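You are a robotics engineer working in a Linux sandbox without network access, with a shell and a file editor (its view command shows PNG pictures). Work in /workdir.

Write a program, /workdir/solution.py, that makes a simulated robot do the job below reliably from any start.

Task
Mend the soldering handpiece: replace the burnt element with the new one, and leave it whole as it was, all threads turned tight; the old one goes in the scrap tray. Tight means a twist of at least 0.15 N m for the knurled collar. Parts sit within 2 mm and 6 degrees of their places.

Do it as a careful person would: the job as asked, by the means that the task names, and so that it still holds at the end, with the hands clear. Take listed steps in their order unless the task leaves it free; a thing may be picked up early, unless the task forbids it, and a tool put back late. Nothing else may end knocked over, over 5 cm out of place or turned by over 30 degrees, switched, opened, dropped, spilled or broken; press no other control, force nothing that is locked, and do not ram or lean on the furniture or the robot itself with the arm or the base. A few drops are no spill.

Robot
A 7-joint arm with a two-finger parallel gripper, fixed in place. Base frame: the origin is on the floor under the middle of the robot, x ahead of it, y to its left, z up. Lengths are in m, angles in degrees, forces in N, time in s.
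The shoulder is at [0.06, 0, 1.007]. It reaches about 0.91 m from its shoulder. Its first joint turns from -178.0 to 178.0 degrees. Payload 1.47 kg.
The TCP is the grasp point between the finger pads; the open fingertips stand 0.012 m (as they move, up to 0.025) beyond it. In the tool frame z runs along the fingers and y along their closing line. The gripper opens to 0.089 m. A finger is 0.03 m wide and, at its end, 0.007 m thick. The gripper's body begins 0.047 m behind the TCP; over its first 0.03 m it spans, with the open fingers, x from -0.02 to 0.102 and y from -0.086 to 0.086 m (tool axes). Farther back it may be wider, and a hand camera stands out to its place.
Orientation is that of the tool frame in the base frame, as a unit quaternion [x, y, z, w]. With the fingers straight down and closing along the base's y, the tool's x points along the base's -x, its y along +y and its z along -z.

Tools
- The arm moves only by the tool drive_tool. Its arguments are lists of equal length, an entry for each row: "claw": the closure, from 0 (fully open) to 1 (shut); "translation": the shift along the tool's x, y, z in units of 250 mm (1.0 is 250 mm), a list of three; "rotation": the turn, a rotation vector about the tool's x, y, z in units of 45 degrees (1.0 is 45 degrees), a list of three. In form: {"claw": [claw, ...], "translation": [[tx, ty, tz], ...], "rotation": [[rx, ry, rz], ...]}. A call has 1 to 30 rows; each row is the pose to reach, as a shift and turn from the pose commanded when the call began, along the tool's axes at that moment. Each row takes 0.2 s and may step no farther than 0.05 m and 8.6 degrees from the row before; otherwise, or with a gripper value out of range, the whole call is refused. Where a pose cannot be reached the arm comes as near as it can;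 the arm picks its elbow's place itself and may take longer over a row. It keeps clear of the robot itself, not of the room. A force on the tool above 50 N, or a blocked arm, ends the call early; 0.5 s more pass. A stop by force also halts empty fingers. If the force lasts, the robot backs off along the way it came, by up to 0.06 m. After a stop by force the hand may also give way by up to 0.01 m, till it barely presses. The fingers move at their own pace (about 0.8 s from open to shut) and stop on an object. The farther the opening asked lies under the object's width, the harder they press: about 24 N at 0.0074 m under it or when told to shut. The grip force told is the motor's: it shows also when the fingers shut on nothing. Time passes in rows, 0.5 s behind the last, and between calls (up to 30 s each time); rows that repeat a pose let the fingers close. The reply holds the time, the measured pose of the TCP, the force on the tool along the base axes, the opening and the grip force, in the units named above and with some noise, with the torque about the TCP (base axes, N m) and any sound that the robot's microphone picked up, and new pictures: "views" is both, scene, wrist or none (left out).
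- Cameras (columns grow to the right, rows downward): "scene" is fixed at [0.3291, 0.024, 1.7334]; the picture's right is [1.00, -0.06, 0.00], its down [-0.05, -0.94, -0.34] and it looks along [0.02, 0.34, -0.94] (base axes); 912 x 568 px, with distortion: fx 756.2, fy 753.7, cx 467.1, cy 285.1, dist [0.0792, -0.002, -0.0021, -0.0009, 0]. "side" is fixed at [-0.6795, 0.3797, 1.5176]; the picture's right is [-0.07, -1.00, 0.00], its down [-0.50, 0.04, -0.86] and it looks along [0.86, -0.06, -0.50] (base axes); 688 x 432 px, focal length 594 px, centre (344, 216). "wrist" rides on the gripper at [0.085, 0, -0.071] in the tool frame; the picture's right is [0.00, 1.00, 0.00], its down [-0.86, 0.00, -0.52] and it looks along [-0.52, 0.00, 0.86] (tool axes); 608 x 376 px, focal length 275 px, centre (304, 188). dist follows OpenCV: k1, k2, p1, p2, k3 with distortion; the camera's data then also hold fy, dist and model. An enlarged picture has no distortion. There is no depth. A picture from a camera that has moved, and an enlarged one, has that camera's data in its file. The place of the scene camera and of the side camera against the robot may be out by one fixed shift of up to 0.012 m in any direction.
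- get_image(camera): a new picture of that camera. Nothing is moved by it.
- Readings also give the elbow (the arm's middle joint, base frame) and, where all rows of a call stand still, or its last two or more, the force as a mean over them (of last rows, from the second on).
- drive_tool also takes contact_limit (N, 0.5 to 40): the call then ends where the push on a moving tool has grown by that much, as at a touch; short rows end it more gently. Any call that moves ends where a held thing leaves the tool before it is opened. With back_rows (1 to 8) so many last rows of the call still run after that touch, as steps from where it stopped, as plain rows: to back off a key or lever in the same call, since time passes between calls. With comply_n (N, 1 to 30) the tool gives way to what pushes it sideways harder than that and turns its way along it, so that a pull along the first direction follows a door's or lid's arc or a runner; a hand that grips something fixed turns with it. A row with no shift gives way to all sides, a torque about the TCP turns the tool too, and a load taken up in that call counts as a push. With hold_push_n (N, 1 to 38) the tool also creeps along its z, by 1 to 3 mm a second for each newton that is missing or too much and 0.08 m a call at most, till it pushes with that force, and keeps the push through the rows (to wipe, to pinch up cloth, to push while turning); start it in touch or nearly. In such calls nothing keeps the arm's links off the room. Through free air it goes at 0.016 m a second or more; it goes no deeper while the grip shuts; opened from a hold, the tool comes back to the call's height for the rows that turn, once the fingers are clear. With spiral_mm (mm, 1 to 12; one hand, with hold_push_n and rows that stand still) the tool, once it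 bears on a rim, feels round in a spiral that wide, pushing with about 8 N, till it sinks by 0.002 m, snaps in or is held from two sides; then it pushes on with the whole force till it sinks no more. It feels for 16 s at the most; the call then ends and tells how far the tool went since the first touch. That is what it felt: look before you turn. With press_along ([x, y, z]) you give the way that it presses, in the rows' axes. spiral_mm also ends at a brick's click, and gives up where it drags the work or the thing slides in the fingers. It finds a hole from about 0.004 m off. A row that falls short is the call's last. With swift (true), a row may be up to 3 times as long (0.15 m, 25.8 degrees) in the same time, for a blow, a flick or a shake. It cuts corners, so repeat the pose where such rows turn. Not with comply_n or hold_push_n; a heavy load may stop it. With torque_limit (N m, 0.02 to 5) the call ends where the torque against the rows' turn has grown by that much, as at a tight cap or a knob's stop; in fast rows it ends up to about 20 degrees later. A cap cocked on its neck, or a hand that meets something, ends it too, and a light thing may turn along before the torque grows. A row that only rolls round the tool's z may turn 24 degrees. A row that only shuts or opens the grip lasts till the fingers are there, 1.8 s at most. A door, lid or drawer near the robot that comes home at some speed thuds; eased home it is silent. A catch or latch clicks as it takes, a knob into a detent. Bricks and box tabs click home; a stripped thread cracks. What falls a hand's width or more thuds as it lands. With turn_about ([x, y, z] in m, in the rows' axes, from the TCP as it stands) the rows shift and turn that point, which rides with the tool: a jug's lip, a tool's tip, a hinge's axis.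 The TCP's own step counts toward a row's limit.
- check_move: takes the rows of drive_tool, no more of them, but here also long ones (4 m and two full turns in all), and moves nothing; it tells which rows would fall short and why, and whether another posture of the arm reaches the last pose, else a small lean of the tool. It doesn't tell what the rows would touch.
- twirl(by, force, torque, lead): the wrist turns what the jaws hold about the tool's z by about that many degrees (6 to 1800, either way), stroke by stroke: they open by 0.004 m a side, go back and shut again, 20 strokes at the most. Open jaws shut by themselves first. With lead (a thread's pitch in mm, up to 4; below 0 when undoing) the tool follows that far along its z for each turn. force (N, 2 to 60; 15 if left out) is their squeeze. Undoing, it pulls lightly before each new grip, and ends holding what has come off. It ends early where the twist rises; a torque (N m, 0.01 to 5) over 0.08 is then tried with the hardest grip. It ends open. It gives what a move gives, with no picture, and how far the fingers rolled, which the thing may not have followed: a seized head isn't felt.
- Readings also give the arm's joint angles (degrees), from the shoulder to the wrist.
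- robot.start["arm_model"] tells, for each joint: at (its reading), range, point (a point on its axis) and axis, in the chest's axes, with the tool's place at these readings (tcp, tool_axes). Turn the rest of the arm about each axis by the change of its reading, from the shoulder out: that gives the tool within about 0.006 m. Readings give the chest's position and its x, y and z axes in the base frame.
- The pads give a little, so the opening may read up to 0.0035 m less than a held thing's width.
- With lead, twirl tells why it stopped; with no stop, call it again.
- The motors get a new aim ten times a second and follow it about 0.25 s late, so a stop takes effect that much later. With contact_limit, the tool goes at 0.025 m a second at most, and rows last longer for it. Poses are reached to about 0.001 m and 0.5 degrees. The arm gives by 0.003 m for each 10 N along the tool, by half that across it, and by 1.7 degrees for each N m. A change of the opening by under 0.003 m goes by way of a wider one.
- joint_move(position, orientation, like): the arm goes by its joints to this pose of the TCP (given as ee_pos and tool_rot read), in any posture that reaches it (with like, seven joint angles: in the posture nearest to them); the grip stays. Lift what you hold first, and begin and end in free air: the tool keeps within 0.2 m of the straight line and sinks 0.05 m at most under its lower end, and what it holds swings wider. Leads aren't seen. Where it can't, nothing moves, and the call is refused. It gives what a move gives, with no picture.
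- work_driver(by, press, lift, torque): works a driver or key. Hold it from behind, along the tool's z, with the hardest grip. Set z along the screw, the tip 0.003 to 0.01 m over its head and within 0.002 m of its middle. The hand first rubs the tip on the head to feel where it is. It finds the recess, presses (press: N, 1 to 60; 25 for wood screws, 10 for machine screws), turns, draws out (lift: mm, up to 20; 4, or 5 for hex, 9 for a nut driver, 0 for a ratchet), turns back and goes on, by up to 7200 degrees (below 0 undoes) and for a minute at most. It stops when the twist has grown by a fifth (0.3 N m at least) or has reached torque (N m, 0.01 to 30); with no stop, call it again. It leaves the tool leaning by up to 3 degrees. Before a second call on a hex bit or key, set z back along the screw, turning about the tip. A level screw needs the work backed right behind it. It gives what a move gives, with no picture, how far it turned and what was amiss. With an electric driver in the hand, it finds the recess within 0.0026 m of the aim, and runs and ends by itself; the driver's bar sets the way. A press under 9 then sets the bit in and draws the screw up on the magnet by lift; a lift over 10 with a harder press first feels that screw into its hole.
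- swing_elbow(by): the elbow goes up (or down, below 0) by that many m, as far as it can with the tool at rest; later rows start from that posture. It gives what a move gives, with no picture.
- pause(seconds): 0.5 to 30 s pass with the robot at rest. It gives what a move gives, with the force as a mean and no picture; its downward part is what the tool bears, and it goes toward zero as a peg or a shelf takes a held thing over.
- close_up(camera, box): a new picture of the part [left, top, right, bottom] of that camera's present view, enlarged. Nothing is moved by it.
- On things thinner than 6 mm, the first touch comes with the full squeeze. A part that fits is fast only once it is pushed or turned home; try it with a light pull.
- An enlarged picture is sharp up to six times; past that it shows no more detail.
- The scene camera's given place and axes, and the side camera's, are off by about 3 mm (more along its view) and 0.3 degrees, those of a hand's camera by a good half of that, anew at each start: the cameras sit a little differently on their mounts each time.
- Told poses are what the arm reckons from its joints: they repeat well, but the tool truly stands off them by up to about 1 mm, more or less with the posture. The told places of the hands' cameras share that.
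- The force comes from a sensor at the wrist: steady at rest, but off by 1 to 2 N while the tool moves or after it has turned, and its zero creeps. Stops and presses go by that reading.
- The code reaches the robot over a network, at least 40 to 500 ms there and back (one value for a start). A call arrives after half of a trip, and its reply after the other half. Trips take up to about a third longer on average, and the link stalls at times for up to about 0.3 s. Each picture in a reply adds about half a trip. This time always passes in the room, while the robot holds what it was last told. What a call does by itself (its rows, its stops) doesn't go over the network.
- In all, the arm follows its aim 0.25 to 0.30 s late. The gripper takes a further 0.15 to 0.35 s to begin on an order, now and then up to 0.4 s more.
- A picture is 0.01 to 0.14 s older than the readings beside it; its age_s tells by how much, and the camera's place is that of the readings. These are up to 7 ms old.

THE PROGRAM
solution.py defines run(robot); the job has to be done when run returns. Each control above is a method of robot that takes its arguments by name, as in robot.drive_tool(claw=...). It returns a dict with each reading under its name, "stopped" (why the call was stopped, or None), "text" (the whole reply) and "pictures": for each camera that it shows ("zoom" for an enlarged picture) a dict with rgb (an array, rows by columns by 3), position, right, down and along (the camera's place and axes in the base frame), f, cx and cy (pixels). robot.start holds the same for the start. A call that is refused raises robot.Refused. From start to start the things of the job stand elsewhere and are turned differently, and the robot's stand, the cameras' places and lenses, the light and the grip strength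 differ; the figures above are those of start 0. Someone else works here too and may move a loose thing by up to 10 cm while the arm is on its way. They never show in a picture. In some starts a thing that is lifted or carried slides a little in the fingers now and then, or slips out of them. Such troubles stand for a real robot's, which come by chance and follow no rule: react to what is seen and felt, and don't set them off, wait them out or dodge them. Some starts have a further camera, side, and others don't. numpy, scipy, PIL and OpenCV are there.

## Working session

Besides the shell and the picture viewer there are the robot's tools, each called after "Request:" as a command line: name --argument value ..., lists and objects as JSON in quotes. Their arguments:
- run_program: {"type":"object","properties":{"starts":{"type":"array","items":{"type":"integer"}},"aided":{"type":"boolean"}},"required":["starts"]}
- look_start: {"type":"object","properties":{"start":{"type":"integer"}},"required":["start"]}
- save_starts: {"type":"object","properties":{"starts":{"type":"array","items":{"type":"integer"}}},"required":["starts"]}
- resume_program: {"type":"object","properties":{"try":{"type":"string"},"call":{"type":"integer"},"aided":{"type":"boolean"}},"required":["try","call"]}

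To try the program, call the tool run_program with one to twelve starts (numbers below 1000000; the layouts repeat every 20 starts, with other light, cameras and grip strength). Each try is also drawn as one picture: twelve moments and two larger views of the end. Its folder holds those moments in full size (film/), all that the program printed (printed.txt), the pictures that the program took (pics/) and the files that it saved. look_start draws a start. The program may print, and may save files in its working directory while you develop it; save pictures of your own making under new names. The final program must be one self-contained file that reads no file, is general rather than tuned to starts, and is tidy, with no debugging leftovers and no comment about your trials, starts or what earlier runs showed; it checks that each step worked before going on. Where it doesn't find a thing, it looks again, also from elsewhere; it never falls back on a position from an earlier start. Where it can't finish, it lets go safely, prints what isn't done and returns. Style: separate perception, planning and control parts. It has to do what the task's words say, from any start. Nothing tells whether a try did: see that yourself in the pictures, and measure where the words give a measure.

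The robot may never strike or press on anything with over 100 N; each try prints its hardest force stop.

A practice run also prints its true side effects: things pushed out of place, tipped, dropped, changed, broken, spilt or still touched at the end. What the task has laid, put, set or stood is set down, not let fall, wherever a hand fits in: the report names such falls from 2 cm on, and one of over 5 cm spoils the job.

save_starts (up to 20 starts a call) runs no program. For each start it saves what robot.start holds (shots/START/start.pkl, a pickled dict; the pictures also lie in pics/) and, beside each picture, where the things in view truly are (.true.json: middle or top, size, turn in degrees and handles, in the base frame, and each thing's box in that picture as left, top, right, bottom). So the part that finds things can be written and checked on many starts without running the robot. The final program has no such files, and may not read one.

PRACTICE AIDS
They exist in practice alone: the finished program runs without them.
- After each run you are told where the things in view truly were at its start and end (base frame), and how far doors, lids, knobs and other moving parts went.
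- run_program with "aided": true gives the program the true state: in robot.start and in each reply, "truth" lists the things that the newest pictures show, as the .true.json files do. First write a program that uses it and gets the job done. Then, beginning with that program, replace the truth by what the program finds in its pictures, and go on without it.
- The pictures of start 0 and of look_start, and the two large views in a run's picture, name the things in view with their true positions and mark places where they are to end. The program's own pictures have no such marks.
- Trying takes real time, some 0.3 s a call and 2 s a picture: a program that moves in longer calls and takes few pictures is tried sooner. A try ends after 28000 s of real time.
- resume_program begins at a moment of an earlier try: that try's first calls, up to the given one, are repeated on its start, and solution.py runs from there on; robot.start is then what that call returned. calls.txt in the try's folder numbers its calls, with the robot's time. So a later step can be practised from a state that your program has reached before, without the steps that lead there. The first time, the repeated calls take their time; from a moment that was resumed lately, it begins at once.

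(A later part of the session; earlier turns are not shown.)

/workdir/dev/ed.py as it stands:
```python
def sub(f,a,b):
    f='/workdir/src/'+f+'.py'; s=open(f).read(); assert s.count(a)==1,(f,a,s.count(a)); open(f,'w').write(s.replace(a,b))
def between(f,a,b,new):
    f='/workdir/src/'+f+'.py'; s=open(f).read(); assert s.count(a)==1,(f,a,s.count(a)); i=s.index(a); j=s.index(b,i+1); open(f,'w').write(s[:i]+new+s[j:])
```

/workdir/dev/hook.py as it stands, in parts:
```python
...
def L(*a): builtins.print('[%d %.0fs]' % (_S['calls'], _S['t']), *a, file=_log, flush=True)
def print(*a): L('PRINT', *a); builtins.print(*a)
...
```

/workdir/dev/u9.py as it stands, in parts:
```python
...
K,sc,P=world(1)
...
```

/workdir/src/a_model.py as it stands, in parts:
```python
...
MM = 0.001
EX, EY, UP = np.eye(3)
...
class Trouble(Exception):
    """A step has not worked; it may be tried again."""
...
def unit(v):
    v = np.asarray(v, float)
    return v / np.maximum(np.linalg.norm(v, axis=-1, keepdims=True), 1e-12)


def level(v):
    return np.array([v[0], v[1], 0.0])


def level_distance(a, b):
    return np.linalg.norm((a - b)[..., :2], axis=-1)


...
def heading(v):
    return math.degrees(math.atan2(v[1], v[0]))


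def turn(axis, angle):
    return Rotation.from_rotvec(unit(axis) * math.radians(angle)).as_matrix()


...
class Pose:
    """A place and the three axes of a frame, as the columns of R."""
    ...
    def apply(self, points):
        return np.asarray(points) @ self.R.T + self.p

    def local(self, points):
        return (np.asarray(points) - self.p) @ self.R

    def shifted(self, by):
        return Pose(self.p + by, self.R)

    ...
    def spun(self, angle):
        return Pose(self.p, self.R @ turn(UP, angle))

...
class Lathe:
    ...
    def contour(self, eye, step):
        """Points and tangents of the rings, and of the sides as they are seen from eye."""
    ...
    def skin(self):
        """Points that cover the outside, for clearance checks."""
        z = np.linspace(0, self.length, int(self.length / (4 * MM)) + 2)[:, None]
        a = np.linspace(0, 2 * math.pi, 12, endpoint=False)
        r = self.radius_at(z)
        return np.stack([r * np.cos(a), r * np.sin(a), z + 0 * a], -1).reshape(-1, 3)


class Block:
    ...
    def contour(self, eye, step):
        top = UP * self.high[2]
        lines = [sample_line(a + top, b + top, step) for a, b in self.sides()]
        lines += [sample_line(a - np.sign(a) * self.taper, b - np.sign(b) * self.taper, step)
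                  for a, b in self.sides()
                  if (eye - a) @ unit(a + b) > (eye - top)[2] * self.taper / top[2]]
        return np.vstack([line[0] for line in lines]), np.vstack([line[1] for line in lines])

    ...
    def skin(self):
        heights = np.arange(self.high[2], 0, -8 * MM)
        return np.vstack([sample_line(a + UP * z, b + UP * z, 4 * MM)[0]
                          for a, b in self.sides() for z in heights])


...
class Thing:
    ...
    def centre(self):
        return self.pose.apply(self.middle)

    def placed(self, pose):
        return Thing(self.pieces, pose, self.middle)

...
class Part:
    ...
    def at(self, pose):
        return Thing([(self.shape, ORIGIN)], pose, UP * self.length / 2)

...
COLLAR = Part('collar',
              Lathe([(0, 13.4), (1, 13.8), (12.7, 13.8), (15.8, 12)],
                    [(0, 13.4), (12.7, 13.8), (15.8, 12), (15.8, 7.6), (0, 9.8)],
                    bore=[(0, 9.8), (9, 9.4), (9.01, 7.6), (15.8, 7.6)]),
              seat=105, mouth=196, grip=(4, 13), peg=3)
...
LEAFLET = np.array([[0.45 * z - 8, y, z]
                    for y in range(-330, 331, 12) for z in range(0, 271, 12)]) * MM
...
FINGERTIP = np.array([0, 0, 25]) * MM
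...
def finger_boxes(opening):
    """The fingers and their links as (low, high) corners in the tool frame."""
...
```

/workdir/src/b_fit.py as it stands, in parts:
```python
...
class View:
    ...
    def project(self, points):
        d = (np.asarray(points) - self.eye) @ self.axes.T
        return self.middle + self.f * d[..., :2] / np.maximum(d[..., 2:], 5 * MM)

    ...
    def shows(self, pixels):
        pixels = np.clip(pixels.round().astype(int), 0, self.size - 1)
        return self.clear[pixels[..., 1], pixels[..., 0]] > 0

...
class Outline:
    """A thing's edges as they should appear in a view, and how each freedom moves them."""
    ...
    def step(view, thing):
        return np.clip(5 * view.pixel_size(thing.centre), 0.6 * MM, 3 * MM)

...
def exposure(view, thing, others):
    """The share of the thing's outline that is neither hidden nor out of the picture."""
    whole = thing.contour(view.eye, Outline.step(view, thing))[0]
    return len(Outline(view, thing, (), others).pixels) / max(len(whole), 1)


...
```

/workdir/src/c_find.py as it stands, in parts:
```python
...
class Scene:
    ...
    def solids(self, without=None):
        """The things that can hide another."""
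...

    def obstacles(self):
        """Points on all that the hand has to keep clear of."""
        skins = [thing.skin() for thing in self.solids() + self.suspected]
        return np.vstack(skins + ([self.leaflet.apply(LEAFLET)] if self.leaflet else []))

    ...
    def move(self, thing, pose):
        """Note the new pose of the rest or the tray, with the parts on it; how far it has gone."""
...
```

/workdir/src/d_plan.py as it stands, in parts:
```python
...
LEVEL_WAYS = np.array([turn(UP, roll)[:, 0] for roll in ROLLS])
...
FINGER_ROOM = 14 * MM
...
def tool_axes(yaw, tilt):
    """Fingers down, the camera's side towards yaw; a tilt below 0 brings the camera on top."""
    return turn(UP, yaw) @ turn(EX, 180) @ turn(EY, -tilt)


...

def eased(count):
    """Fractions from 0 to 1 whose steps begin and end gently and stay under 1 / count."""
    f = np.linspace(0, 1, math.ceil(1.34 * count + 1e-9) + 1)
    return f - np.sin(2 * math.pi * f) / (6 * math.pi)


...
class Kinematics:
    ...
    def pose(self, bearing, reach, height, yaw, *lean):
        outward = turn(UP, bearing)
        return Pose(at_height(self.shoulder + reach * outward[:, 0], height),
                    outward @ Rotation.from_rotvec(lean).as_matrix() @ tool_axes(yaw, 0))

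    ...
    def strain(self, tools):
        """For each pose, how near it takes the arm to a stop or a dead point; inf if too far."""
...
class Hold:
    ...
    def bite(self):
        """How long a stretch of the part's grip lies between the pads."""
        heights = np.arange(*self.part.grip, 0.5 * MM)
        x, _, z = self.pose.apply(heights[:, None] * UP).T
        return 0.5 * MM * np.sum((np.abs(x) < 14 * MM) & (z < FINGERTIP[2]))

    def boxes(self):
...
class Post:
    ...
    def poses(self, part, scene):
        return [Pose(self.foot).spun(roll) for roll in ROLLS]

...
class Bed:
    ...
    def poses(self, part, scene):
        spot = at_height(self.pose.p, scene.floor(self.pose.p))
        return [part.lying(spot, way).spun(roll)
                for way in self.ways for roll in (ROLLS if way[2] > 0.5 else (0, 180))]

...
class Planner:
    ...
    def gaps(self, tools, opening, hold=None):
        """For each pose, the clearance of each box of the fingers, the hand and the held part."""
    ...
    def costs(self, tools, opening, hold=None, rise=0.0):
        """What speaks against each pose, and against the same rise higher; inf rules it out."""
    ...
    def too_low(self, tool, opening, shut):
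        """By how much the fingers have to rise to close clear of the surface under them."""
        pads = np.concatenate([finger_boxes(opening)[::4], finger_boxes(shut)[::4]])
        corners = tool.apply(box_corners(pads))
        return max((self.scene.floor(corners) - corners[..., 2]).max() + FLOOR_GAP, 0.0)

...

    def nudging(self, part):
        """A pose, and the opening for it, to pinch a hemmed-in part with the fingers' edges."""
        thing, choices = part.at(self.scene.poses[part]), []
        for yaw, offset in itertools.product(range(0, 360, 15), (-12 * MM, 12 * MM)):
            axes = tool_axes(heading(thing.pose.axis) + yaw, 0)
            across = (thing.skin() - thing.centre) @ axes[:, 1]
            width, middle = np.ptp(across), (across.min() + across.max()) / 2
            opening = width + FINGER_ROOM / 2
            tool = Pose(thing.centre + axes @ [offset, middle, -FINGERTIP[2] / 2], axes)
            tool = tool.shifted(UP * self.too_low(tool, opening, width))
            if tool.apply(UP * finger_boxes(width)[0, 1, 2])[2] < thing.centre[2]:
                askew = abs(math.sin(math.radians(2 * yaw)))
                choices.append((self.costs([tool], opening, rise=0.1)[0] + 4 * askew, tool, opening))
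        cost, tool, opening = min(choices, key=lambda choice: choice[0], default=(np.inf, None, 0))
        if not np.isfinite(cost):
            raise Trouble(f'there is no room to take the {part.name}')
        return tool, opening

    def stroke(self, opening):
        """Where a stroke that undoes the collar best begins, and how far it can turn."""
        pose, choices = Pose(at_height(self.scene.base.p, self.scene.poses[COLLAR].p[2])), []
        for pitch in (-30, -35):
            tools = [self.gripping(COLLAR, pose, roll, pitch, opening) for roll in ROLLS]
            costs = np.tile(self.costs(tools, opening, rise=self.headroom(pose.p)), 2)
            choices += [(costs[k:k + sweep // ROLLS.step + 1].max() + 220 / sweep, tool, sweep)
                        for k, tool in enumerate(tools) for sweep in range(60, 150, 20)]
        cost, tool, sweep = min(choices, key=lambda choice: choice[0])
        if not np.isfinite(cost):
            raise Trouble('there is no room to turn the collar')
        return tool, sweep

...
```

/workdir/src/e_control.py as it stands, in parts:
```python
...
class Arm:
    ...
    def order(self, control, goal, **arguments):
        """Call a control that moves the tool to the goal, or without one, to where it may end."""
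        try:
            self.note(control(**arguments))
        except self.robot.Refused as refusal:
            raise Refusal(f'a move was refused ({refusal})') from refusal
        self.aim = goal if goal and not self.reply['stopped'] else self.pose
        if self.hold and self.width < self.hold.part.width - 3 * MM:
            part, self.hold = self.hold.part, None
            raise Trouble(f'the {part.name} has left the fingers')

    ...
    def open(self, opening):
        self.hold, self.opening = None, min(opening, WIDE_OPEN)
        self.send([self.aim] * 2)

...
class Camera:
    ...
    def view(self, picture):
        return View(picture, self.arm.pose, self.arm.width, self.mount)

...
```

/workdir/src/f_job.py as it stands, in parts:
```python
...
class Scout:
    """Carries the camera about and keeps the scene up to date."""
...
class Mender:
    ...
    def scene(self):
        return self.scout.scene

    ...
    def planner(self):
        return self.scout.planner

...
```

```bash
cd /workdir && sed -n 300,600p src/f_job.py; cat dev/hook.py dev/x_drop.py dev/u9.py dev/u7.py dev/build.sh dev/tl.py
```

```text
    def steps(self):
        """The job, as (words, action, the part that it concerns)."""
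        return [('find the things', lambda _: self.scout.survey(), None),
                ('take the collar off', self.park, COLLAR),
                ('take the barrel off', self.park, BARREL),
                ('take the bit off', self.park, BIT),
                ('lay the burnt element in the scrap tray', self.discard, OLD),
                ('put the new element in', self.fit_on, NEW),
                ('push the new element home', self.push_home, NEW),
                ('put the bit on', self.fit_on, BIT),
                ('put the barrel on', self.fit_on, BARREL),
                ('screw the collar tight', self.screw_on, COLLAR),
                ('check the scrap tray', self.check_scrap, OLD)]

    def mend(self):
        steps = self.steps()
        while steps and self.persist(*steps[0][1:]):
            steps.pop(0)
        if steps:
            print(f"Not done: {'; '.join(words for words, _, _ in steps)}.")
        else:
            print('The handpiece is mended.')
        self.free_hand()

    def persist(self, action, part):
        """Do the action; after trouble, free the hand, see how things stand and try again."""
        for attempt in range(ATTEMPTS):
            try:
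                if attempt and part:
                    self.scout.resurvey()
                    self.scout.locate(part)
                action(part)
                return True
            except Trouble as trouble:
                print(f'Trouble: {trouble}.')
                self.free_hand()
        return False

    def park(self, part):
        self.bring(part, self.planner.peg)

    def discard(self, part):
        self.bring(part, self.planner.scrap)

    def fit_on(self, part):
        self.bring(part, self.planner.seat)

    def push_home(self, part):
        """Push the part in until it withstands a light pull."""
        arm = self.arm
        self.fit_on(part)
        self.take(part, self.planner.seat, part.width + FINGER_ROOM)
        arm.feel(-UP * 10 * MM, force=10, step=MM)
        fast = not arm.feel(UP * 3 * MM, force=1.5, step=0.3 * MM)
        arm.feel(-UP * 10 * MM, force=10, step=MM)
        arm.release()
        self.rise()
        if not fast:
            raise Trouble(f'the {part.name} gave way to a light pull')

    def screw_on(self, part):
        self.fit_on(part)
        self.screw_collar()
        self.scout.locate(part)
        if self.scene.poses[part].p[2] > self.scene.bench + part.seat + 3 * MM:
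            self.unscrew_collar()
            self.lift(part)
            self.place(part, self.planner.seat)
            raise Trouble('the collar got tight before it was down')

    def check_scrap(self, part):
        self.scout.resurvey()
        self.scout.locate(part)
        self.discard(part)

    # Moving a part.

    def bring(self, part, site):
        """Move the part until it is seen at the site, by way of the bench if it lies badly."""
        for _ in range(5):
            if part not in self.unsettled and site(part).holds(part, self.scene.poses[part]):
                return
            transfer = self.planner.transfer(part, site)
            if not transfer:
                self.nudge(part)
            else:
                if part is COLLAR and self.scene.is_fitted(part):
                    self.unscrew_collar()
                else:
                    self.take(part, *transfer)
                self.lift(part)
                self.place(part, transfer[0])
            self.scout.locate(part)
        raise Trouble(f'the {part.name} does not get to its place')

    def take(self, part, site, opening):
        def plan():
            tool = self.planner.grasp(part, site(part), opening)
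            if not tool:
                raise Trouble(f'there is no room to take the {part.name}')
            return tool

        self.arm.open(opening)
        self.reach_for(part, plan)
        self.arm.grip(Hold.taken(part, self.scene.poses[part], self.arm.pose, opening))

    def nudge(self, part):
        """Draw a part away from what it lies against."""
        arm = self.arm
        opening = self.planner.nudging(part)[1]
        arm.open(opening)
        self.reach_for(part, lambda: self.planner.nudging(part)[0])
        arm.open(0.0)
        arm.feel(unit(level(arm.aim.p - part.at(self.scene.poses[part]).centre)) * 0.03, force=4)
        arm.open(opening)
        self.rise()

    def reach_for(self, part, plan):
        """Bring the open fingers round the part, at the pose that plan() gives."""
        poses, grip = self.scene.poses, UP * part.grip.mean()
        tool = self.scout.approach(plan, self.planner.headroom(poses[part].apply(UP * part.grip[0])))
        planned = poses[part].apply(grip)
        self.scout.sight_part(part)
        self.reach_down(tool.shifted(level(poses[part].apply(grip) - planned)))

    def reach_down(self, tool):
        arm = self.arm
        arm.go(Pose(at_height(tool.p, arm.aim.p[2]), tool.R))
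        arm.feel(tool.p - arm.aim.p, force=4)
        if not arm.near(tool, 3 * MM, 3):
            raise Trouble('the fingers met something on their way down')

    def lift(self, part):
        """Raise the gripped part off what it stands on, a short stretch at a time."""
        arm, start = self.arm, self.arm.aim
        over_bit = part is BARREL and self.scene.is_fitted(part)
        pose = self.scene.poses.pop(part)
        self.unsettled.add(part)
        rise = self.planner.overlap(part, pose)
        path = wobble(start, rise) if over_bit else straight(start, start.shifted(UP * rise), 4 * MM)
        for first in range(0, len(path), 7):
            if not arm.drive(path[first:first + 7], contact_limit=20):
                self.scene.poses[part] = pose
                raise Trouble(f'the {part.name} does not come off')
        if over_bit and self.scout.bit_came_along():
            self.insert(start, self.planner.seat(part))
            self.scene.poses[part] = pose
            raise Trouble('the bit came along in the barrel')

    def place(self, part, site):
        """Carry the held part to the site, set it down there and let go."""
        arm, hold = self.arm, self.arm.hold
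        for _ in range(4):
            self.scout.sight_hold()
            tool = self.scout.approach(lambda: self.planner.placing(hold, site(part), arm.aim),
                                       site(part).entry + HOVER)
            if self.lower(part, site(part), tool @ hold.pose):
                self.scene.poses[part] = arm.pose @ arm.release().pose
                self.unsettled.discard(part)
                self.rise()
                return
            self.scout.resurvey()
        raise Trouble(f'the {part.name} does not go on')

    def lower(self, part, goal, aimed):
        """Lower the held part to the pose aimed at, as the last looks correct it; True if there."""
        arm = self.arm
        if isinstance(goal, Bed):
            arm.feel(aimed.p - (arm.aim @ arm.hold.pose).p - UP * MM, force=2, step=2 * MM)
            return True
        self.scout.sight_hold()
        foot = self.scout.sight_handpiece() if goal.firm else self.scout.sight_peg(part)
        if foot is None:
            return False
        tool = Pose(at_height(foot, aimed.p[2]), aimed.R) @ arm.hold.pose.inverse()
        return self.insert(tool, goal)

    def insert(self, tool, post):
        """Lower the held part onto the post, feeling round if it catches; True if it went on."""
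        arm = self.arm
        pushes, slack = (6, 3.5 * MM) if post.firm else (3, post.entry / 2)
        arm.go(tool.shifted(UP * (post.entry + 6 * MM)))
        for left in reversed(range(pushes)):
            before = arm.pose.p[2]
            arm.feel(UP * (tool.p[2] - arm.aim.p[2] - 4 * MM), force=3, step=2 * MM)
            if arm.pose.p[2] < tool.p[2] + slack:
                return True
            if left and arm.pose.p[2] > before - MM:
                arm.feel_for_hole()
        arm.feel(UP * (tool.p[2] + post.entry + HOVER - arm.aim.p[2]), force=20)
        return False

    def rise(self, more=0.0):
        """Draw the open fingers up, clear of what stands under them."""
        arm = self.arm
        arm.go(arm.aim.shifted(UP * max(self.planner.headroom(arm.aim.apply(FINGERTIP)), more)))

    def free_hand(self):
        """Set down whatever is between the fingers, and raise the hand over everything."""
        arm = self.arm
        if not self.scene:
            return
        with contextlib.suppress(Trouble):
            if arm.hold and arm.hold.part not in self.scene.poses:
                self.place(arm.hold.part, self.planner.spare)
        with contextlib.suppress(Trouble):
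            arm.hold = None
            if arm.opening == 0 and arm.width > 2 * MM:
                arm.feel(UP * (self.scene.bench - arm.aim.p[2]), force=3)
            arm.open(arm.width + FINGER_ROOM / 2)
            self.rise(self.scene.bench + 0.3 - arm.aim.p[2])

    # The collar's thread.

    def reach_collar(self, turned_back):
        """Bring the fingers round the collar; the pose there, a stroke's angle, and the hold."""
        opening = COLLAR.width + FINGER_ROOM
        pose = self.scene.poses[COLLAR]
        tool, sweep = self.planner.stroke(opening)
        tool = tool.turned(turn(UP, sweep * turned_back), self.scene.base.p)
        self.arm.open(opening)
        self.scout.regroup(10)
        self.scout.approach(lambda: tool, self.planner.headroom(pose.p))
        self.reach_down(tool)
        return tool, sweep, Hold.taken(COLLAR, pose, tool, opening)

    def unscrew_collar(self):
        """Undo the collar stroke by stroke until it follows a light pull."""
        arm, pivot = self.arm, self.scene.base.p
        tool, sweep, hold = self.reach_collar(turned_back=False)
        lead = THREAD_PITCH * sweep / 360
        for _ in range(math.ceil(1.7 * THREAD_LENGTH / lead)):
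            stroke = helix(tool, pivot, sweep, lead)
            arm.grip(hold)
            if not arm.drive(stroke):
                raise Trouble('the collar does not turn')
            if self.follows_pull():
                return
            arm.release()
            arm.follow(helix(stroke[-1], pivot, -sweep, 0))
            tool = tool.shifted(UP * lead)
        raise Trouble('the collar does not come off its thread')

    def follows_pull(self):
        arm = self.arm
        start = arm.pose.p[2]
        for pull in (2.5 * MM, 5 * MM):
            arm.drive([arm.aim.shifted(UP * 2.5 * MM)] * 2)
            if arm.pose.p[2] - start < 0.7 * pull:
                return False
        return True

    def screw_collar(self):
        """Run the collar down its thread stroke by stroke, and turn it tight."""
        arm, pivot = self.arm, self.scene.base.p
        top, sweep, hold = self.reach_collar(turned_back=True)
        travel = max(self.scene.poses[COLLAR].p[2] - self.scene.bench - COLLAR.seat, 0)
        tool, turned, resisted = top, 0.0, False
        while turned < 1.7 * 360 * THREAD_LENGTH / THREAD_PITCH:
            if not resisted:
                arm.grip(hold)
                stroke = helix(tool, pivot, -sweep, -THREAD_PITCH * sweep / 360 - 0.5 * MM)
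                resisted = not arm.drive(stroke, torque_limit=0.2)
                arm.release()
            elif self.tighten(hold) > 1.4 * TIGHT:
                self.rise()
                return
            else:
                resisted = False
            back = (heading(tool.R[:, 1]) - heading(arm.aim.R[:, 1]) + 30) % 360 - 30
            turned += back
            tool = top.shifted(-UP * min(THREAD_PITCH * turned / 360, travel))
            arm.follow(helix(tool, pivot, -back, 0)[::-1])
        raise Trouble('the collar does not get tight')

    def tighten(self, hold):
        """Turn the collar on in small steps and let go; the twist that it has borne.

        The sensor's zero shifts as the hand turns, so it is read before and after.
        """
        arm, pivot = self.arm, self.scene.base.p
        zero = arm.twist(pivot)
        borne = twist = zero
        arm.grip(hold)
        for step in range(20):
            arm.drive(helix(arm.aim, pivot, -2, 0))
            twist, last = arm.twist(pivot), twist
            borne = max(borne, min(twist, last))
            if borne - zero > 2 * TIGHT or (step >= 8 and borne - zero < TIGHT / 2):
                break
        arm.release()
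        return borne - max(zero, arm.twist(pivot))


def run(robot):
    Mender(robot).mend()


# ---- development hooks (not part of the final program) ----
import pickle, time, traceback, builtins, sys
np.set_printoptions(precision=2, suppress=True, linewidth=200)
_log = open('log.txt', 'w')
_S = dict(n=0, calls=0, truth={}, t=0, robot=None)
def L(*a): builtins.print('[%d %.0fs]' % (_S['calls'], _S['t']), *a, file=_log, flush=True)
def print(*a): L('PRINT', *a); builtins.print(*a)
_TN = {'new element': 'new element', 'burnt element': 'burnt element', 'soldering bit': 'copper soldering bit', 'barrel': 'steel barrel', 'collar': 'knurled collar'}
_PARTS = [NEW, OLD, BIT, BARREL, COLLAR]
def _caller(skip=()):
    f = sys._getframe(2); names = []
    while f and len(names) < 2:
        n = f.f_code.co_name
        if n not in ('<listcomp>', '<lambda>', 'best_fit', 'plainest_fit', 'send', '_send', 'order', 'drive', 'follow', 'w', 'view', '<genexpr>'): names.append(n)
        f = f.f_back
    return '<'.join(names)
class _Proxy:
    def __init__(s, r): s._r = r; s.start = r.start; s.Refused = r.Refused
    def __getattr__(s, name):
        def w(**kw):
            if 'before' in _S: _S['before'](name, kw)
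            o = getattr(s._r, name)(**kw); _S['calls'] += 1; _S['t'] = o.get('time_s', _S['t'])
            if o.get('truth'): _S['truth'] = {t['name']: t for t in o['truth']}
            if 'ee_pos' in o and name not in ('get_image', 'close_up'):
                R = Rotation.from_quat(o['tool_rot']).as_matrix(); tip = np.array(o['ee_pos']) + R @ FINGERTIP
                heard = [l for l in o['text'].split('\n') if 'heard' in l or 'short' in l or 'sank' in l or 'spiral' in l]
                L('  ', _caller(), len(kw.get('claw', [])), 'tip', np.round(tip * 1000, 1), 'F', o['contact_force'], 'Mz', o['moment'][2], 'w', o['width'], 'q', np.round(o['joint angles']).astype(int), (o['stopped'] or '')[:90], *heard)
            return o
        return w
_view0 = View.__init__
def _view(self, picture, tool, opening, mount):
    _view0(self, picture, tool, opening, mount); _S['n'] += 1; self.n = _S['n']
    P = {k: v for k, v in picture.items() if k != 'rgb'}; P['png'] = cv2.imencode('.png', self.rgb)[1]
    P.update(ee=(tool.p, tool.R), opening=opening, mount=mount, truth=_S['truth'], who=_caller())
    pickle.dump(P, open('v%03d.pkl' % self.n, 'wb'))
View.__init__ = _view
def _name(thing):
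    if len(thing.pieces) == 1:
        for p in _PARTS:
            if thing.pieces[0][0] is p.shape: return p.name
    s = thing.pieces[0][0]
    if s is HANDLE: return 'hp:' + ','.join(p.name for p in _PARTS if any(p.shape is q for q, _ in thing.pieces))
    return 'tray' if s is TRAY else ('plate' if len(thing.pieces) == 1 else 'rest') if s is PLATE else 'holder'
_fits = []
_fit0 = fit
def fit(views, thing, freedoms, others=()):
    t0 = time.process_time(); found, share = _fit0(views, thing, freedoms, others)
    name = _name(thing); t = _S['truth'].get(_TN.get(name))
    err = '' if not t else 'TRUTH err %s tilt %s' % ((found.centre - t['centre']) * 1000, t['tilt'])
    L('FIT#%d' % len(_fits), _caller(), name, [v.n for v in views], 'share %.2f' % share, 'at', found.pose.p * 1000, 'moved', (found.centre - thing.centre) * 1000, '%.1fdeg' % found.pose.angle_to(thing.pose), 'tilt %.1f' % angle_between(found.pose.axis, UP), err, '%.1fs' % (time.process_time() - t0))
    D = lambda t: (_name(t), t.pose.p, t.pose.R)
    _fits.append(dict(views=[v.n for v in views], guess=D(thing), found=D(found), share=share, others=[D(o) for o in others], freedoms=freedoms, who=_caller(), truth=t))
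    return found, share
_cal0 = calibrate
def calibrate(sightings):
    c, m = _cal0(sightings); L('CAL', c * 1000, 'mount', m * 1000)
    return c, m
def _trace(cls, name):
    f = getattr(cls, name)
    def w(self, *a, **k):
        L('>>', name, *[getattr(x, 'name', None) or getattr(x, '__name__', '') for x in a]); _S[cls.__name__] = self
        if name in ('bring', 'nudge', 'take'):
            sc = self.scene; D = lambda p: p and (p.p, p.R)
            pickle.dump(dict(base=D(sc.base), holder=D(sc.holder.pose), rest=D(sc.rest.pose), tray=D(sc.tray.pose), leaflet=D(sc.leaflet), clutter=sc.clutter, poses={p.name: D(v) for p, v in sc.poses.items()}), open('scene%d.pkl' % _S['calls'], 'wb'))
        return f(self, *a, **k)
    setattr(cls, name, w)
for _n in ('bring', 'take', 'nudge', 'lift', 'place', 'free_hand', 'unscrew_collar', 'screw_collar', 'tighten', 'push_home'):
    if hasattr(Mender, _n): _trace(Mender, _n)
for _n in ('locate', 'resurvey', 'search_bench'): _trace(Scout, _n)
_tw0 = Arm.twist
def _tw(self, pivot):
    t = _tw0(self, pivot); L('twist %.3f' % t); return t
Arm.twist = _tw
_run0 = run
def run(robot):
    _S['robot'] = _Proxy(robot)
    try:
        _run0(_S['robot'])
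        if 'after' in _S: _S['after']()
    except Exception:
        L(traceback.format_exc()); builtins.print(traceback.format_exc()[-600:])
    finally:
        pickle.dump(_fits, open('fits.pkl', 'wb')); L('cpu', time.process_time())
_send0 = Arm.send
_D = dict(rng=None, seen=set(), p=0.7)
def _send(self, poses, **options):
    if _D['rng'] is None: _D['rng'] = np.random.default_rng(int(abs(self.robot.start['ee_pos'][0]) * 1e4) + globals().get('SEED', 0))
    rng = _D['rng']
    if self.hold and not options and len(poses) > 8 and 'travel' in [f.name for f in traceback.extract_stack()]:
        key = (self.hold.part.name, _S['Mender'].scene.is_fitted(NEW))
        if key not in _D['seen']:
            _D['seen'].add(key)
            if rng.random() < _D['p']:
                k = int(len(poses) * rng.uniform(0.15, 0.8)); hold, self.hold = self.hold, None
                L('PRINT DROP', hold.part.name, np.round((poses[k] @ hold.pose).p * 1000))
                self.opening = hold.part.width + 8 * MM; k0 = max(k - 2, 1)
                self.opening = 0; _send0(self, poses[:k0]); self.opening = hold.part.width + 8 * MM
                _send0(self, poses[k0:k0 + 4]); self.opening = 0; self.hold = hold
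                return _send0(self, [self.aim] * 2)
    return _send0(self, poses, **options)
Arm.send = _send
ATTEMPTS = 4
__name__='x'
exec(open('/workdir/dev/t3.py').read())
run='/workdir/runs/018_start41'; F=loadfits(run)
K,sc,P=world(1)
vs=[v for v in (loadview(run,n) for n in range(1,22)) if v.who.startswith('wide<overviews')]
for v in vs:
    l=find_leaflet(v,sc.base.p,K.bearing(sc.base.p)); print(v.n, l and (heading(l.R[:,0]), l.local(mkthing(F[134]['found']).centre)*1000))
sc.leaflet=find_leaflet(vs[0],sc.base.p,K.bearing(sc.base.p)); sc.clutter=find_clutter(vs[0],.74)
sc.poses[COLLAR]=mkthing(F[134]['found']).pose
print('skin depth',sc.leaflet.local(mkthing(F[134]['found']).skin()).dot([1,0,-.45]).max()*1000)
try: t,o=P.nudging(COLLAR); print(o, heading(t.R[:,0]), P.gaps([t],o).round(4)*1000)
except Trouble as e: print(e)
exec(open('/workdir/dev/tl.py').read())
from multiprocessing import Pool
def job(a):
    run,i=a; F=loadfits(run); f=F[i]
    first=[g for g in F[:i] if g['who'].startswith('free_fit') and np.allclose(g['found'][1],f['guess'][1])][-1]
    v0,view=loadview(run,first['views'][0]),loadview(run,f['views'][0]); thing=mkthing(f['guess']); others=[mkthing(o) for o in f['others'] if o[0]!='holder' or np.allclose(o[1],f['others'][0][1])]
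    ray = unit(thing.centre - v0.eye); across = unit(np.cross(ray, thing.centre - view.eye)); hinge = unit(np.cross(ray, thing.pose.axis))
    fr = (shifts(ray * 25 * MM, across * 2 * MM)+ turns(12, hinge) + turns(5, np.cross(hinge, thing.pose.axis)))
    found = fit([view], thing, fr, others)[0]
    sh=[support([e],found,others) for e in (v0,view)]; ex=[exposure(v0,thing,others),exposure(view,found,others)]
    t=f['truth']; e=(found.centre-t['centre'])*1000 if t else np.full(3,np.nan); e0=(mkthing(f['found']).centre-t['centre'])*1000 if t else e
    return f['guess'][0],run[-11:],i,f['share'],sh,ex,e0,e,angle_between(found.pose.axis,UP)
J=[(run,i) for run in sorted(glob.glob('/workdir/runs/016_*')+glob.glob('/workdir/runs/015_start3*')) for i,f in enumerate(loadfits(run)) if f['who'].startswith('depth_fit')]
R=Pool(2).map(job,J)
for n in PARTS:
    r=[x for x in R if x[0]==n and np.abs(x[6]).max()<6]
    print(n,len(r),'old min %.2f'%min(x[3] for x in r),'new min',np.min([x[4] for x in r],0),'mean min %.2f'%min(np.mean(x[4]) for x in r),'exp',np.min([x[5] for x in r],0),'rms',np.sqrt(np.mean([x[6]**2 for x in r],0)),np.sqrt(np.mean([x[7]**2 for x in r],0)),'tilt %.1f'%max(x[8] for x in r))
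for x in R:
    if not np.abs(x[6]).max()<6: print(x[:3],np.round(x[4],2),np.round(x[5],2))
#!/bin/bash
# build.sh [extra dev files]
cd /workdir && cat src/*.py "$@" > solution.py && python3 -m py_compile solution.py && wc -l solution.py
import sys, pickle, glob, time, json
for f in sorted(glob.glob('/workdir/src/*.py')): exec(compile(open(f).read(), f, 'exec'))
np.set_printoptions(precision=2, suppress=True, linewidth=200)
def oldview(f, opening, mount=np.zeros(3)):
    P = pickle.load(open(f, 'rb')); v = View(P, Pose(*P['ee']), opening, mount); v.truth = {t['name']: t for t in P['truth'] or []}; return v
def overlay(view, things, text='', others=(), g=0.7):
    im = (255 * (view.rgb[:, :, ::-1] / 255.) ** g).astype(np.uint8).copy()
    cs, _ = cv2.findContours(view.clear, cv2.RETR_LIST, cv2.CHAIN_APPROX_NONE); cv2.drawContours(im, cs, -1, (160, 90, 0), 1)
    for t in things:
        o = Outline(view, t, (), others)
        if len(o.pixels) == 0: continue
        w = o.edge_offsets()[1]
        for p, k in zip(o.pixels, w): cv2.circle(im, tuple((p * 16).round().astype(int)), 12, (0, 255, 0) if k else (0, 0, 255), -1, cv2.LINE_AA, 4)
    cv2.putText(im, text, (3, 14), 0, .5, (0, 255, 255), 1)
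    return im
def montage(ims, cols=3, out='/workdir/m.png', sc=1):
    ims = [cv2.resize(i, (int(608 * sc), int(376 * sc)), interpolation=cv2.INTER_AREA) for i in ims]
    while len(ims) % cols: ims.append(ims[0] * 0)
    cv2.imwrite(out, np.vstack([np.hstack(ims[i:i + cols]) for i in range(0, len(ims), cols)]))
TN = {NEW: 'new element', OLD: 'burnt element', BIT: 'copper soldering bit', BARREL: 'steel barrel', COLLAR: 'knurled collar'}
def loadview(run, n):
    P = pickle.load(open(f'{run}/v{n:03d}.pkl', 'rb')); P['rgb'] = cv2.imdecode(P['png'], 1)
    v = View(P, Pose(*P['ee']), P['opening'], P['mount']); v.truth = P['truth']; v.n = n; v.who = P['who']; return v
PARTS = {p.name: p for p in (NEW, OLD, BIT, BARREL, COLLAR)}
def mkthing(d):
    n, pose = d[0], Pose(d[1], d[2])
    if n in PARTS: return PARTS[n].at(pose)
    if n.startswith('hp:'): return handpiece_at(pose, [PARTS[k] for k in n[3:].split(',') if k])
    return Thing({'tray': [(TRAY, ORIGIN)], 'plate': [(PLATE, ORIGIN)], 'rest': REST, 'holder': HOLDER}[n], pose)
def loadfits(run): return pickle.load(open(run + '/fits.pkl', 'rb'))
def loadscene(run, n):
    d = pickle.load(open(f'{run}/scene{n}.pkl', 'rb')); sc = Scene(Pose(*d['base']))
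    sc.holder = Thing(HOLDER, Pose(*d['holder'])); sc.rest = Thing(REST, Pose(*d['rest'])); sc.tray = Thing([(TRAY, ORIGIN)], Pose(*d['tray']))
    sc.leaflet = d['leaflet'] and Pose(*d['leaflet']); sc.clutter = d['clutter']; sc.poses = {PARTS[k]: Pose(*v) for k, v in d['poses'].items()}
    return Planner(Kinematics(pickle.load(open('/workdir/shots/0/start.pkl', 'rb'))), sc)
```

```bash
cd /workdir && cat dev/ed.py dev/t3.py; python3 - <<'E'
exec(open('dev/ed.py').read())
sub('b_fit','''    whole = thing.contour(view.eye, Outline.step(view, thing))[0]
    return len(Outline(view, thing, (), others).pixels) / max(len(whole), 1)
''','''    step = Outline.step(view, thing)
    whole, bare = (thing.contour(view.eye, step, hiding)[0] for hiding in ((), others))
    return view.shows(view.project(bare)).sum() / max(len(whole), 1)
''')
E
cat > dev/u10.py <<'E'
exec(open('/workdir/dev/u9.py').read())
part=COLLAR; thing=part.at(sc.poses[part]); print('axis',thing.pose.axis,'centre',thing.centre, 'leaflet x', sc.leaflet.R[:,0])
for yaw, offset in itertools.product(range(0, 360, 15), (-12 * MM, 12 * MM)):
    axes = tool_axes(heading(thing.pose.axis) + yaw, 0)
    across = (thing.skin() - thing.centre) @ axes[:, 1]
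    width, middle = np.ptp(across), (across.min() + across.max()) / 2
    opening = width + FINGER_ROOM / 2
    tool = Pose(thing.centre + axes @ [offset, middle, -FINGERTIP[2] / 2], axes)
    tool = tool.shifted(UP * P.too_low(tool, opening, width))
    print(yaw,offset,round(width*1000),tool.apply(UP * finger_boxes(width)[0, 1, 2])[2] < thing.centre[2],(P.gaps([tool],opening)[0]*1000).round(), K.strain([tool,tool.shifted(UP*.1)]))
E
python3 dev/u10.py
```

```text
def sub(f,a,b):
    f='/workdir/src/'+f+'.py'; s=open(f).read(); assert s.count(a)==1,(f,a,s.count(a)); open(f,'w').write(s.replace(a,b))
def between(f,a,b,new):
    f='/workdir/src/'+f+'.py'; s=open(f).read(); assert s.count(a)==1,(f,a,s.count(a)); i=s.index(a); j=s.index(b,i+1); open(f,'w').write(s[:i]+new+s[j:])
exec(open('/workdir/dev/tl.py').read())
def world(i):
    s=pickle.load(open(f'shots/{i}/start.pkl','rb')); T={}
    for c in('scene','side','wrist'):
        for t in json.load(open(f'shots/{i}/pics/000_{c}.true.json'))['things']: T[t['name']]=t
    sc=Scene(Pose(at_height(T['knurled collar']['centre'],.74),turn(UP,45)))
    if 'black peg rest' in T: sc.rest=Thing(REST,Pose(at_height(T['black peg rest']['centre'],.74),turn(UP,T['black peg rest']['yaw']+90)))
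    else:
        R=turn(UP,T['new element']['yaw']+90); sc.rest=Thing(REST,Pose(at_height(T['new element']['centre'],.74)+R[:,0]*.08,R))
    sc.tray=Thing([(TRAY,ORIGIN)],Pose(at_height(T['scrap']['top'],.74),turn(UP,T['scrap']['yaw']+90)))
    u=turn(UP,45)[:,0]; d=max(sc.base.p@u+.13,sc.rest.pose.apply([.11,0,0])@u+.04)
    sc.leaflet=Pose(sc.base.p+u*(d-sc.base.p@u),turn(UP,45))
    K=Kinematics(s); P=Planner(K,sc); sc.poses[NEW]=Pose(P.peg(NEW).foot)
    return K,sc,P
if __name__=='__main__':
  for i in map(int,sys.argv[1:]):
    K,sc,P=world(i); t0=time.time()
    st=P.stroke_start(.845,.042); out=[f'{i} stroke {K.coordinates(st)[3]:.0f}/{angle_between(st.axis,-UP):.0f}']; now=st
    for part,site in ((COLLAR,P.peg),(BARREL,P.peg),(BIT,P.peg),(OLD,P.scrap),(NEW,P.seat),(BIT,P.seat),(BARREL,P.seat),(COLLAR,P.seat)):
        pose=sc.poses[part]; op=part.width+.014; g=P.grasp(part,pose,site(part),op)
        if g is None: out.append(part.name+' NONE'); continue
        tool=P.gripping(part,pose,*g,op); hold=Hold.taken(part,pose,tool,op); del sc.poses[part]
        pl=P.placing(hold,site(part),tool); sc.poses[part]=pl@hold.pose
        out.append('%s p%d y%.0f>%.0f s%.1f/%.1f'%(part.name[-5:],g[1],K.coordinates(tool)[3],K.coordinates(pl)[3],*K.strain([tool,pl])))
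    print(' | '.join(out),'%.0fs'%(time.time()-t0))
10 (36.22759578073817, array([-20.3 , 128.2 ,  14.61]))
11 (36.22759578073817, array([-22.3 , 128.2 ,  14.61]))
12 None
13 None
14 (36.22759578073817, array([-18.3 , 128.2 ,  14.61]))
19 (36.22759578073817, array([-20.3 , 128.2 ,  14.61]))
20 (36.22759578073817, array([-22.3 , 128.2 ,  14.61]))
21 None
skin depth -11.15954061926471
there is no room to take the collar
axis [ 0.93 -0.37 -0.04] centre [0.46 0.62 0.75] leaflet x [0.81 0.59 0.  ]
0 -0.012 28 True [ 3.  7. 15. 40.  0.  0.  0.  0.  1.  5. 40.  0. 21.] [inf inf]
0 0.012 28 True [ 3.  7. 15. 40.  0.  0.  0.  0.  0.  0. 40.  0. 10.] [inf inf]
15 -0.012 29 True [ 3.  7. 15. 40.  3.  0.  0.  0.  2.  6. 40.  0. 10.] [inf inf]
15 0.012 29 True [ 3.  7. 15. 40.  0.  0.  0.  0.  0.  0. 40.  0.  0.] [inf inf]
30 -0.012 30 True [ 3.  7. 15. 40.  3.  7.  6. 10.  8. 13. 40.  0.  3.] [inf inf]
30 0.012 30 True [ 3.  7. 14. 35.  0.  0.  0.  0.  0.  0. 40.  2.  0.] [inf inf]
45 -0.012 29 True [ 3.  7. 14. 40.  3.  7. 14. 24. 18. 22. 40.  0.  0.] [2.87  inf]
45 0.012 29 True [ 0.  1.  7. 25.  0.  0.  0.  7.  1.  2. 40. 10.  0.] [inf inf]
60 -0.012 26 True [ 2.  6. 14. 36.  2.  7. 13. 40. 25. 30. 40.  0.  0.] [2.45  inf]
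60 0.012 26 True [ 1.  0.  0. 14.  0.  0.  2. 18.  3.  9. 40. 13.  0.] [inf inf]
75 -0.012 22 True [ 2.  6. 12. 20.  2.  8. 12. 38. 15. 19. 40.  0.  2.] [2.11  inf]
75 0.012 22 True [ 0.  0.  0.  4.  0.  3.  8. 27.  0.  0. 40.  7.  0.] [inf inf]
90 -0.012 17 True [ 2.  5.  7.  9.  2.  6.  9. 36.  5. 12. 40.  0.  6.] [2.18  inf]
90 0.012 17 True [ 0.  0.  0.  0.  2.  6.  9. 35.  0.  0. 40.  0.  0.] [inf inf]
105 -0.012 22 True [ 1.  2.  0.  0.  2.  6. 12. 38.  1.  6. 40.  0. 13.] [2.65  inf]
105 0.012 22 True [ 0.  0.  0.  0.  2.  8. 12. 38.  0.  0. 40.  0.  4.] [inf inf]
120 -0.012 26 True [ 0.  0.  0.  0.  2.  7. 13. 39.  0.  3. 40.  0. 25.] [2.88  inf]
120 0.012 26 True [ 0.  0.  0.  0.  2.  7. 13. 40.  0.  0. 40.  0. 15.] [inf inf]
135 -0.012 29 True [ 0.  0.  0.  0.  3.  7. 14. 40.  0.  6. 40. 15. 40.] [inf inf]
135 0.012 29 True [ 0.  0.  0.  0.  3.  7. 14. 40.  0.  0. 40. 11. 36.] [inf inf]
150 -0.012 30 True [ 0.  0.  0.  0.  3.  7. 15. 40.  0.  8. 38. 37. 40.] [inf inf]
150 0.012 30 True [ 0.  0.  0.  0.  3.  7. 15. 40.  0.  9. 39. 38. 40.] [inf inf]
165 -0.012 29 True [ 0.  0.  0.  0.  3.  7. 15. 40.  0.  0. 22. 40. 40.] [inf inf]
165 0.012 29 True [ 0.  0.  0.  0.  3.  7. 15. 40.  0.  6. 28. 40. 40.] [inf inf]
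180 -0.012 28 True [ 0.  0.  0.  0.  3.  7. 15. 40.  0.  0.  9. 40. 40.] [inf inf]
180 0.012 28 True [ 0.  0.  0.  0.  3.  7. 15. 40.  1.  5. 20. 40. 40.] [inf inf]
195 -0.012 29 True [ 0.  0.  0.  0.  3.  7. 15. 40.  0.  0.  2. 40. 40.] [inf inf]
195 0.012 29 True [ 3.  0.  0.  0.  3.  7. 15. 40.  3.  6. 16. 40. 40.] [inf inf]
210 -0.012 30 True [ 0.  0.  0.  0.  3.  7. 14. 35.  0.  0.  0. 40. 40.] [inf inf]
210 0.012 30 True [ 3.  7.  6. 10.  3.  7. 15. 40.  9. 13. 13. 40. 40.] [inf inf]
225 -0.012 29 True [ 0.  0.  0.  7.  0.  1.  7. 25.  1.  2.  0. 40. 40.] [inf inf]
225 0.012 29 True [ 3.  7. 14. 24.  3.  7. 14. 40. 19. 22. 13. 40. 40.] [3.95  inf]
240 -0.012 26 True [ 0.  0.  2. 18.  1.  0.  0. 14.  4.  9.  0. 40. 40.] [inf inf]
240 0.012 26 True [ 2.  7. 13. 40.  2.  6. 14. 36. 26. 30. 15. 40. 40.] [inf inf]
255 -0.012 22 True [ 0.  3.  8. 27.  0.  0.  0.  4.  0.  0.  0. 40. 40.] [inf inf]
255 0.012 22 True [ 2.  8. 12. 38.  2.  6. 12. 20. 16. 19. 13. 40. 40.] [inf inf]
270 -0.012 17 True [ 2.  6.  9. 35.  0.  0.  0.  0.  0.  0.  0. 40. 40.] [inf inf]
270 0.012 17 True [ 2.  6.  9. 36.  2.  5.  7.  9.  5. 12. 13. 40. 40.] [inf inf]
285 -0.012 22 True [ 2.  8. 12. 38.  0.  0.  0.  0.  0.  0.  4. 40. 40.] [inf inf]
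285 0.012 22 True [ 2.  6. 12. 38.  1.  2.  0.  0.  1.  6. 17. 40. 40.] [inf inf]
300 -0.012 26 True [ 2.  7. 13. 40.  0.  0.  0.  0.  0.  0. 14. 40. 40.] [inf inf]
300 0.012 26 True [ 2.  7. 13. 39.  0.  0.  0.  0.  0.  3. 23. 40. 40.] [3.62  inf]
315 -0.012 29 True [ 3.  7. 14. 40.  0.  0.  0.  0.  0.  0. 27. 40. 40.] [inf inf]
315 0.012 29 True [ 3.  7. 14. 40.  0.  0.  0.  0.  0.  6. 31. 40. 40.] [inf inf]
330 -0.012 30 True [ 3.  7. 15. 40.  0.  0.  0.  0.  0.  9. 40. 32. 40.] [inf inf]
330 0.012 30 True [ 3.  7. 15. 40.  0.  0.  0.  0.  0.  8. 40. 31. 40.] [inf inf]
345 -0.012 29 True [ 3.  7. 15. 40.  0.  0.  0.  0.  0.  6. 40.  9. 35.] [inf inf]
345 0.012 29 True [ 3.  7. 15. 40.  0.  0.  0.  0.  0.  0. 40.  5. 29.] [inf inf]
```

```bash
cd /workdir && python3 - <<'E'
exec(open('dev/ed.py').read())
between('d_plan','    def nudging(self, part):','    def stroke(self, opening):','''    def nudging(self, part):
        """A pose, and the opening for it, to pinch a hemmed-in part with the fingers' edges."""
        thing, choices = part.at(self.scene.poses[part]), []
        for yaw in range(0, 360, 15):
            ways = [tool_axes(heading(thing.pose.axis) + yaw, tilt) for tilt in (-30, -15, 0, 15, 30)]
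            width = np.ptp(thing.skin() @ ways[0][:, 1])
            opening = width + FINGER_ROOM / 2
            tools = [Pose(thing.centre + axes @ [offset, 0, 4 * MM - FINGERTIP[2]], axes)
                     for axes in ways for offset in (-11 * MM, 0, 11 * MM)]
            tools = [tool.shifted(UP * self.too_low(tool, opening, width)) for tool in tools]
            askew = 4 * abs(math.sin(math.radians(2 * yaw)))
            choices += [(cost + askew, tool, opening)
                        for tool, cost in zip(tools, self.costs(tools, opening, rise=0.1))
                        if between_pads(tool.local(thing.centre))]
        cost, tool, opening = min(choices, key=lambda choice: choice[0], default=(np.inf, None, 0))
        if not np.isfinite(cost):
            raise Trouble(f'there is no room to take the {part.name}')
        return tool, opening

''')
sub('d_plan','''        x, _, z = self.pose.apply(heights[:, None] * UP).T
        return 0.5 * MM * np.sum((np.abs(x) < 14 * MM) & (z < FINGERTIP[2]))
''','''        return 0.5 * MM * between_pads(self.pose.apply(heights[:, None] * UP)).sum()
''')
sub('d_plan','''def eased(count):''','''def between_pads(points):
    """Which of the points, given in the tool frame, the shut fingers cover."""
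    return (np.abs(points[..., 0]) < 14 * MM) & (points[..., 2] < FINGERTIP[2])


def eased(count):''')
E
sed -i 's/print(o, heading(t.R\[:,0\]),/print(o, heading(t.R[:,0]), angle_between(t.axis,-UP), t.local(COLLAR.at(sc.poses[COLLAR]).centre)*1000,/' dev/u9.py; python3 dev/u9.py
```

```text
10 (36.22759578073817, array([-20.3 , 128.2 ,  14.61]))
11 (36.22759578073817, array([-22.3 , 128.2 ,  14.61]))
12 None
13 None
14 (36.22759578073817, array([-18.3 , 128.2 ,  14.61]))
19 (36.22759578073817, array([-20.3 , 128.2 ,  14.61]))
20 (36.22759578073817, array([-22.3 , 128.2 ,  14.61]))
21 None
skin depth -11.15954061926471
0.02372535188275484 68.48533016241588 29.999999999999993 [ 0.  0. 21.] [[ 3.2  5.6 15.6 19.   3.6  6.2 16.6 40.  28.8 22.6 40.  21.3 40. ]]
```

```bash
cd /workdir && python3 - <<'E'
exec(open('dev/ed.py').read())
sub('c_find','''    def obstacles(self):
        """Points on all that the hand has to keep clear of."""
        skins = [thing.skin() for thing in self.solids() + self.suspected]''','''    def obstacles(self, without=None):
        """Points on all that the hand has to keep clear of."""
        skins = [thing.skin() for thing in self.solids(without) + self.suspected]''')
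sub('d_plan','''    def stroke(self, opening):''','''    def way_out(self, part):
        """The level direction that takes the part away from the things next to it."""
        others = self.scene.obstacles(without=part) - part.at(self.scene.poses[part]).centre
        return max(LEVEL_WAYS, key=lambda way: np.linalg.norm(others - 8 * MM * way, axis=1).min())

    def stroke(self, opening):''')
sub('f_job','''unit(level(arm.aim.p - part.at(self.scene.poses[part]).centre)) * 0.03, force=4)''','''self.planner.way_out(part) * 0.03 + UP * MM, force=4)''')
sub('e_control','self.hold.part.width - 3 * MM','self.hold.part.width - 4.5 * MM')
E
python3 dev/u7.py; grep -h ' w 0\.' runs/018_*/log.txt runs/016_*/log.txt | grep 'open<grip' | sed 's/.* w \(0\.[0-9]*\).*/\1/' | sort -n | uniq -c | tr '\n' ';'
```

```text
new element 14 old min 0.88 new min [0.72 0.88] mean min 0.86 exp [0.78 0.71] rms [0.55 0.47 0.39] [0.55 0.47 0.39] tilt 0.5
burnt element 14 old min 0.72 new min [0.51 0.73] mean min 0.70 exp [1. 1.] rms [0.58 0.71 0.4 ] [0.58 0.71 0.4 ] tilt 93.6
soldering bit 15 old min 0.88 new min [0.43 0.81] mean min 0.62 exp [0.83 0.88] rms [0.39 0.63 0.45] [0.39 0.63 0.49] tilt 2.3
barrel 14 old min 0.84 new min [0.61 0.85] mean min 0.78 exp [0.87 0.9 ] rms [0.53 0.59 0.3 ] [0.53 0.59 0.3 ] tilt 0.5
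collar 24 old min 0.54 new min [0.58 0.62] mean min 0.61 exp [0.71 0.77] rms [0.63 0.69 0.55] [0.63 0.65 0.53] tilt 1.6
('collar', '016_start26', 153) [0.   0.35] [0.74 0.24]
('collar', '016_start26', 160) [0.07 0.23] [0.07 0.65]
('collar', '016_start26', 167) [0.04 0.21] [0.07 0.91]
('collar', '016_start27', 61) [0.21 0.42] [0.7  0.44]
('collar', '016_start27', 68) [0.43 0.15] [0.08 0.81]
('collar', '016_start27', 75) [0.   0.25] [0.08 0.81]
      1 0.005;      2 0.0058;      3 0.006;     16 0.0061;      3 0.0096;      6 0.0097;      4 0.0099;      5 0.0101;      2 0.0131;      2 0.0132;      2 0.0133;      2 0.0137;      1 0.0139;      1 0.0141;      1 0.0144;      4 0.0145;      4 0.0266;      1 0.0267;     13 0.0269;      7 0.0271;     14 0.0272;     31 0.0273;      8 0.0274;     41 0.0275;     13 0.0276;      4 0.0277;     31 0.0279;     18 0.028;     35 0.0281;
```

```bash
cd /workdir && cat > dev/x_moved.py <<'E'
_ap0 = Scout.approach
_M = dict(rng=None, n=0, when=None)
def _fake(self):
    rng, sc = _M['rng'], self.scene
    thing = sc.rest if rng.random() < 0.7 else sc.tray
    others = np.vstack([t.skin() for t in (sc.holder, sc.tray if thing is sc.rest else sc.rest)] + ([sc.leaflet.apply(LEAFLET)] if sc.leaflet else []))
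    others = others[others[:, 2] < sc.bench + 0.05]
    for _ in range(50):
        d = turn(UP, rng.uniform(0, 360))[:, 0] * rng.choice([0.01, 0.03, 0.053, 0.07, 0.1])
        pose = thing.pose.shifted(d).spun(rng.uniform(-10, 10))
        sk = thing.placed(pose).skin()
        if level_distance(sk[::3, None], others[None]).min() > 0.015:
            L('PRINT FAKE MOVE', 'rest' if thing is sc.rest else 'tray', d * 1000); sc.move(thing, pose); return
def _ap(self, plan, height):
    if _M['rng'] is None:
        _M['rng'] = np.random.default_rng(int(abs(self.arm.robot.start['ee_pos'][0]) * 1e4))
        _M['when'] = set(_M['rng'].choice(np.arange(1, 17), 4, replace=False))
    _M['n'] += 1
    if _M['n'] in _M['when']: _fake(self)
    return _ap0(self, plan, height)
Scout.approach = _ap
E
bash dev/build.sh dev/hook.py dev/x_moved.py; cat dev/dig.py
```

```text
2077 solution.py
# dig.py RUNPREFIX : one-line digest per step
import sys,glob,re
for run in sorted(glob.glob('/workdir/runs/'+sys.argv[1]+'*')):
    out=[];last=None
    for l in open(run+'/log.txt'):
        m=re.match(r'\[(\d+) (\d+)s\] (.*)',l)
        if not m:
            if l.strip(): out.append('\n   '+l.rstrip())
            continue
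        c,t,x=m.groups()
        if x.startswith('>>'):
            w=x.split()
            if w[1] in('bring',): out.append('\n  @%s %s:'%(c,' '.join(w[2:])))
            elif w[1] in('resurvey','search_bench','nudge','free_hand','push_home','screw_collar'): out.append('%s@%s'%(w[1].upper(),c))
            elif w[-1]=='spare': out.append('SPARE')
        elif x.startswith('PRINT'): out.append('\n  !! @%s %s'%(c,x[6:]))
        elif x.startswith('FIT'):
            k=re.match(r'FIT#(\d+) (\S+) (.*?) (\[[\d, ]*\]) share (\S+)',x); n,who,name,v,sh=k.groups(); who=who.split('<')[0]
            if who in('find_tray','find_plate','find_surroundings'): continue
            key=(who,v,name); tag={'free_fit':'f','depth_fit':'d','sight_part':'P','sight_hold':'H','sight_peg':'G','sight_handpiece':'S','bit_came_along':'B','confirm_handpiece':'s','measure_handpiece':'m'}.get(who,who)
            sh=int(float(sh)*100+.5)
            if last and last[0]==key: sh=max(sh,last[1]); out.pop()
            out.append('%s%d'%(tag,sh)); last=(key,sh); continue
        elif x.startswith('twist'): out.append('t'+x[6:-1].lstrip('0'))
        elif x.startswith('cpu'): out.append('%ss cpu%d'%(t,float(x[4:])))
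        else:
            if 'jump<regroup' in x or ('jump<jump' in x and int(c)>20): out.append('J')
            if 'feel_for_hole' in x: out.append('SPIRAL@'+c)
            h=re.search(r'heard: (\w+)',x)
            if h: out.append('<%s>'%h.group(1))
            if 'out of reach' in x: out.append('SHORT@'+c)
        last=None
    print(run.split('/')[-1],' '.join(out))
```

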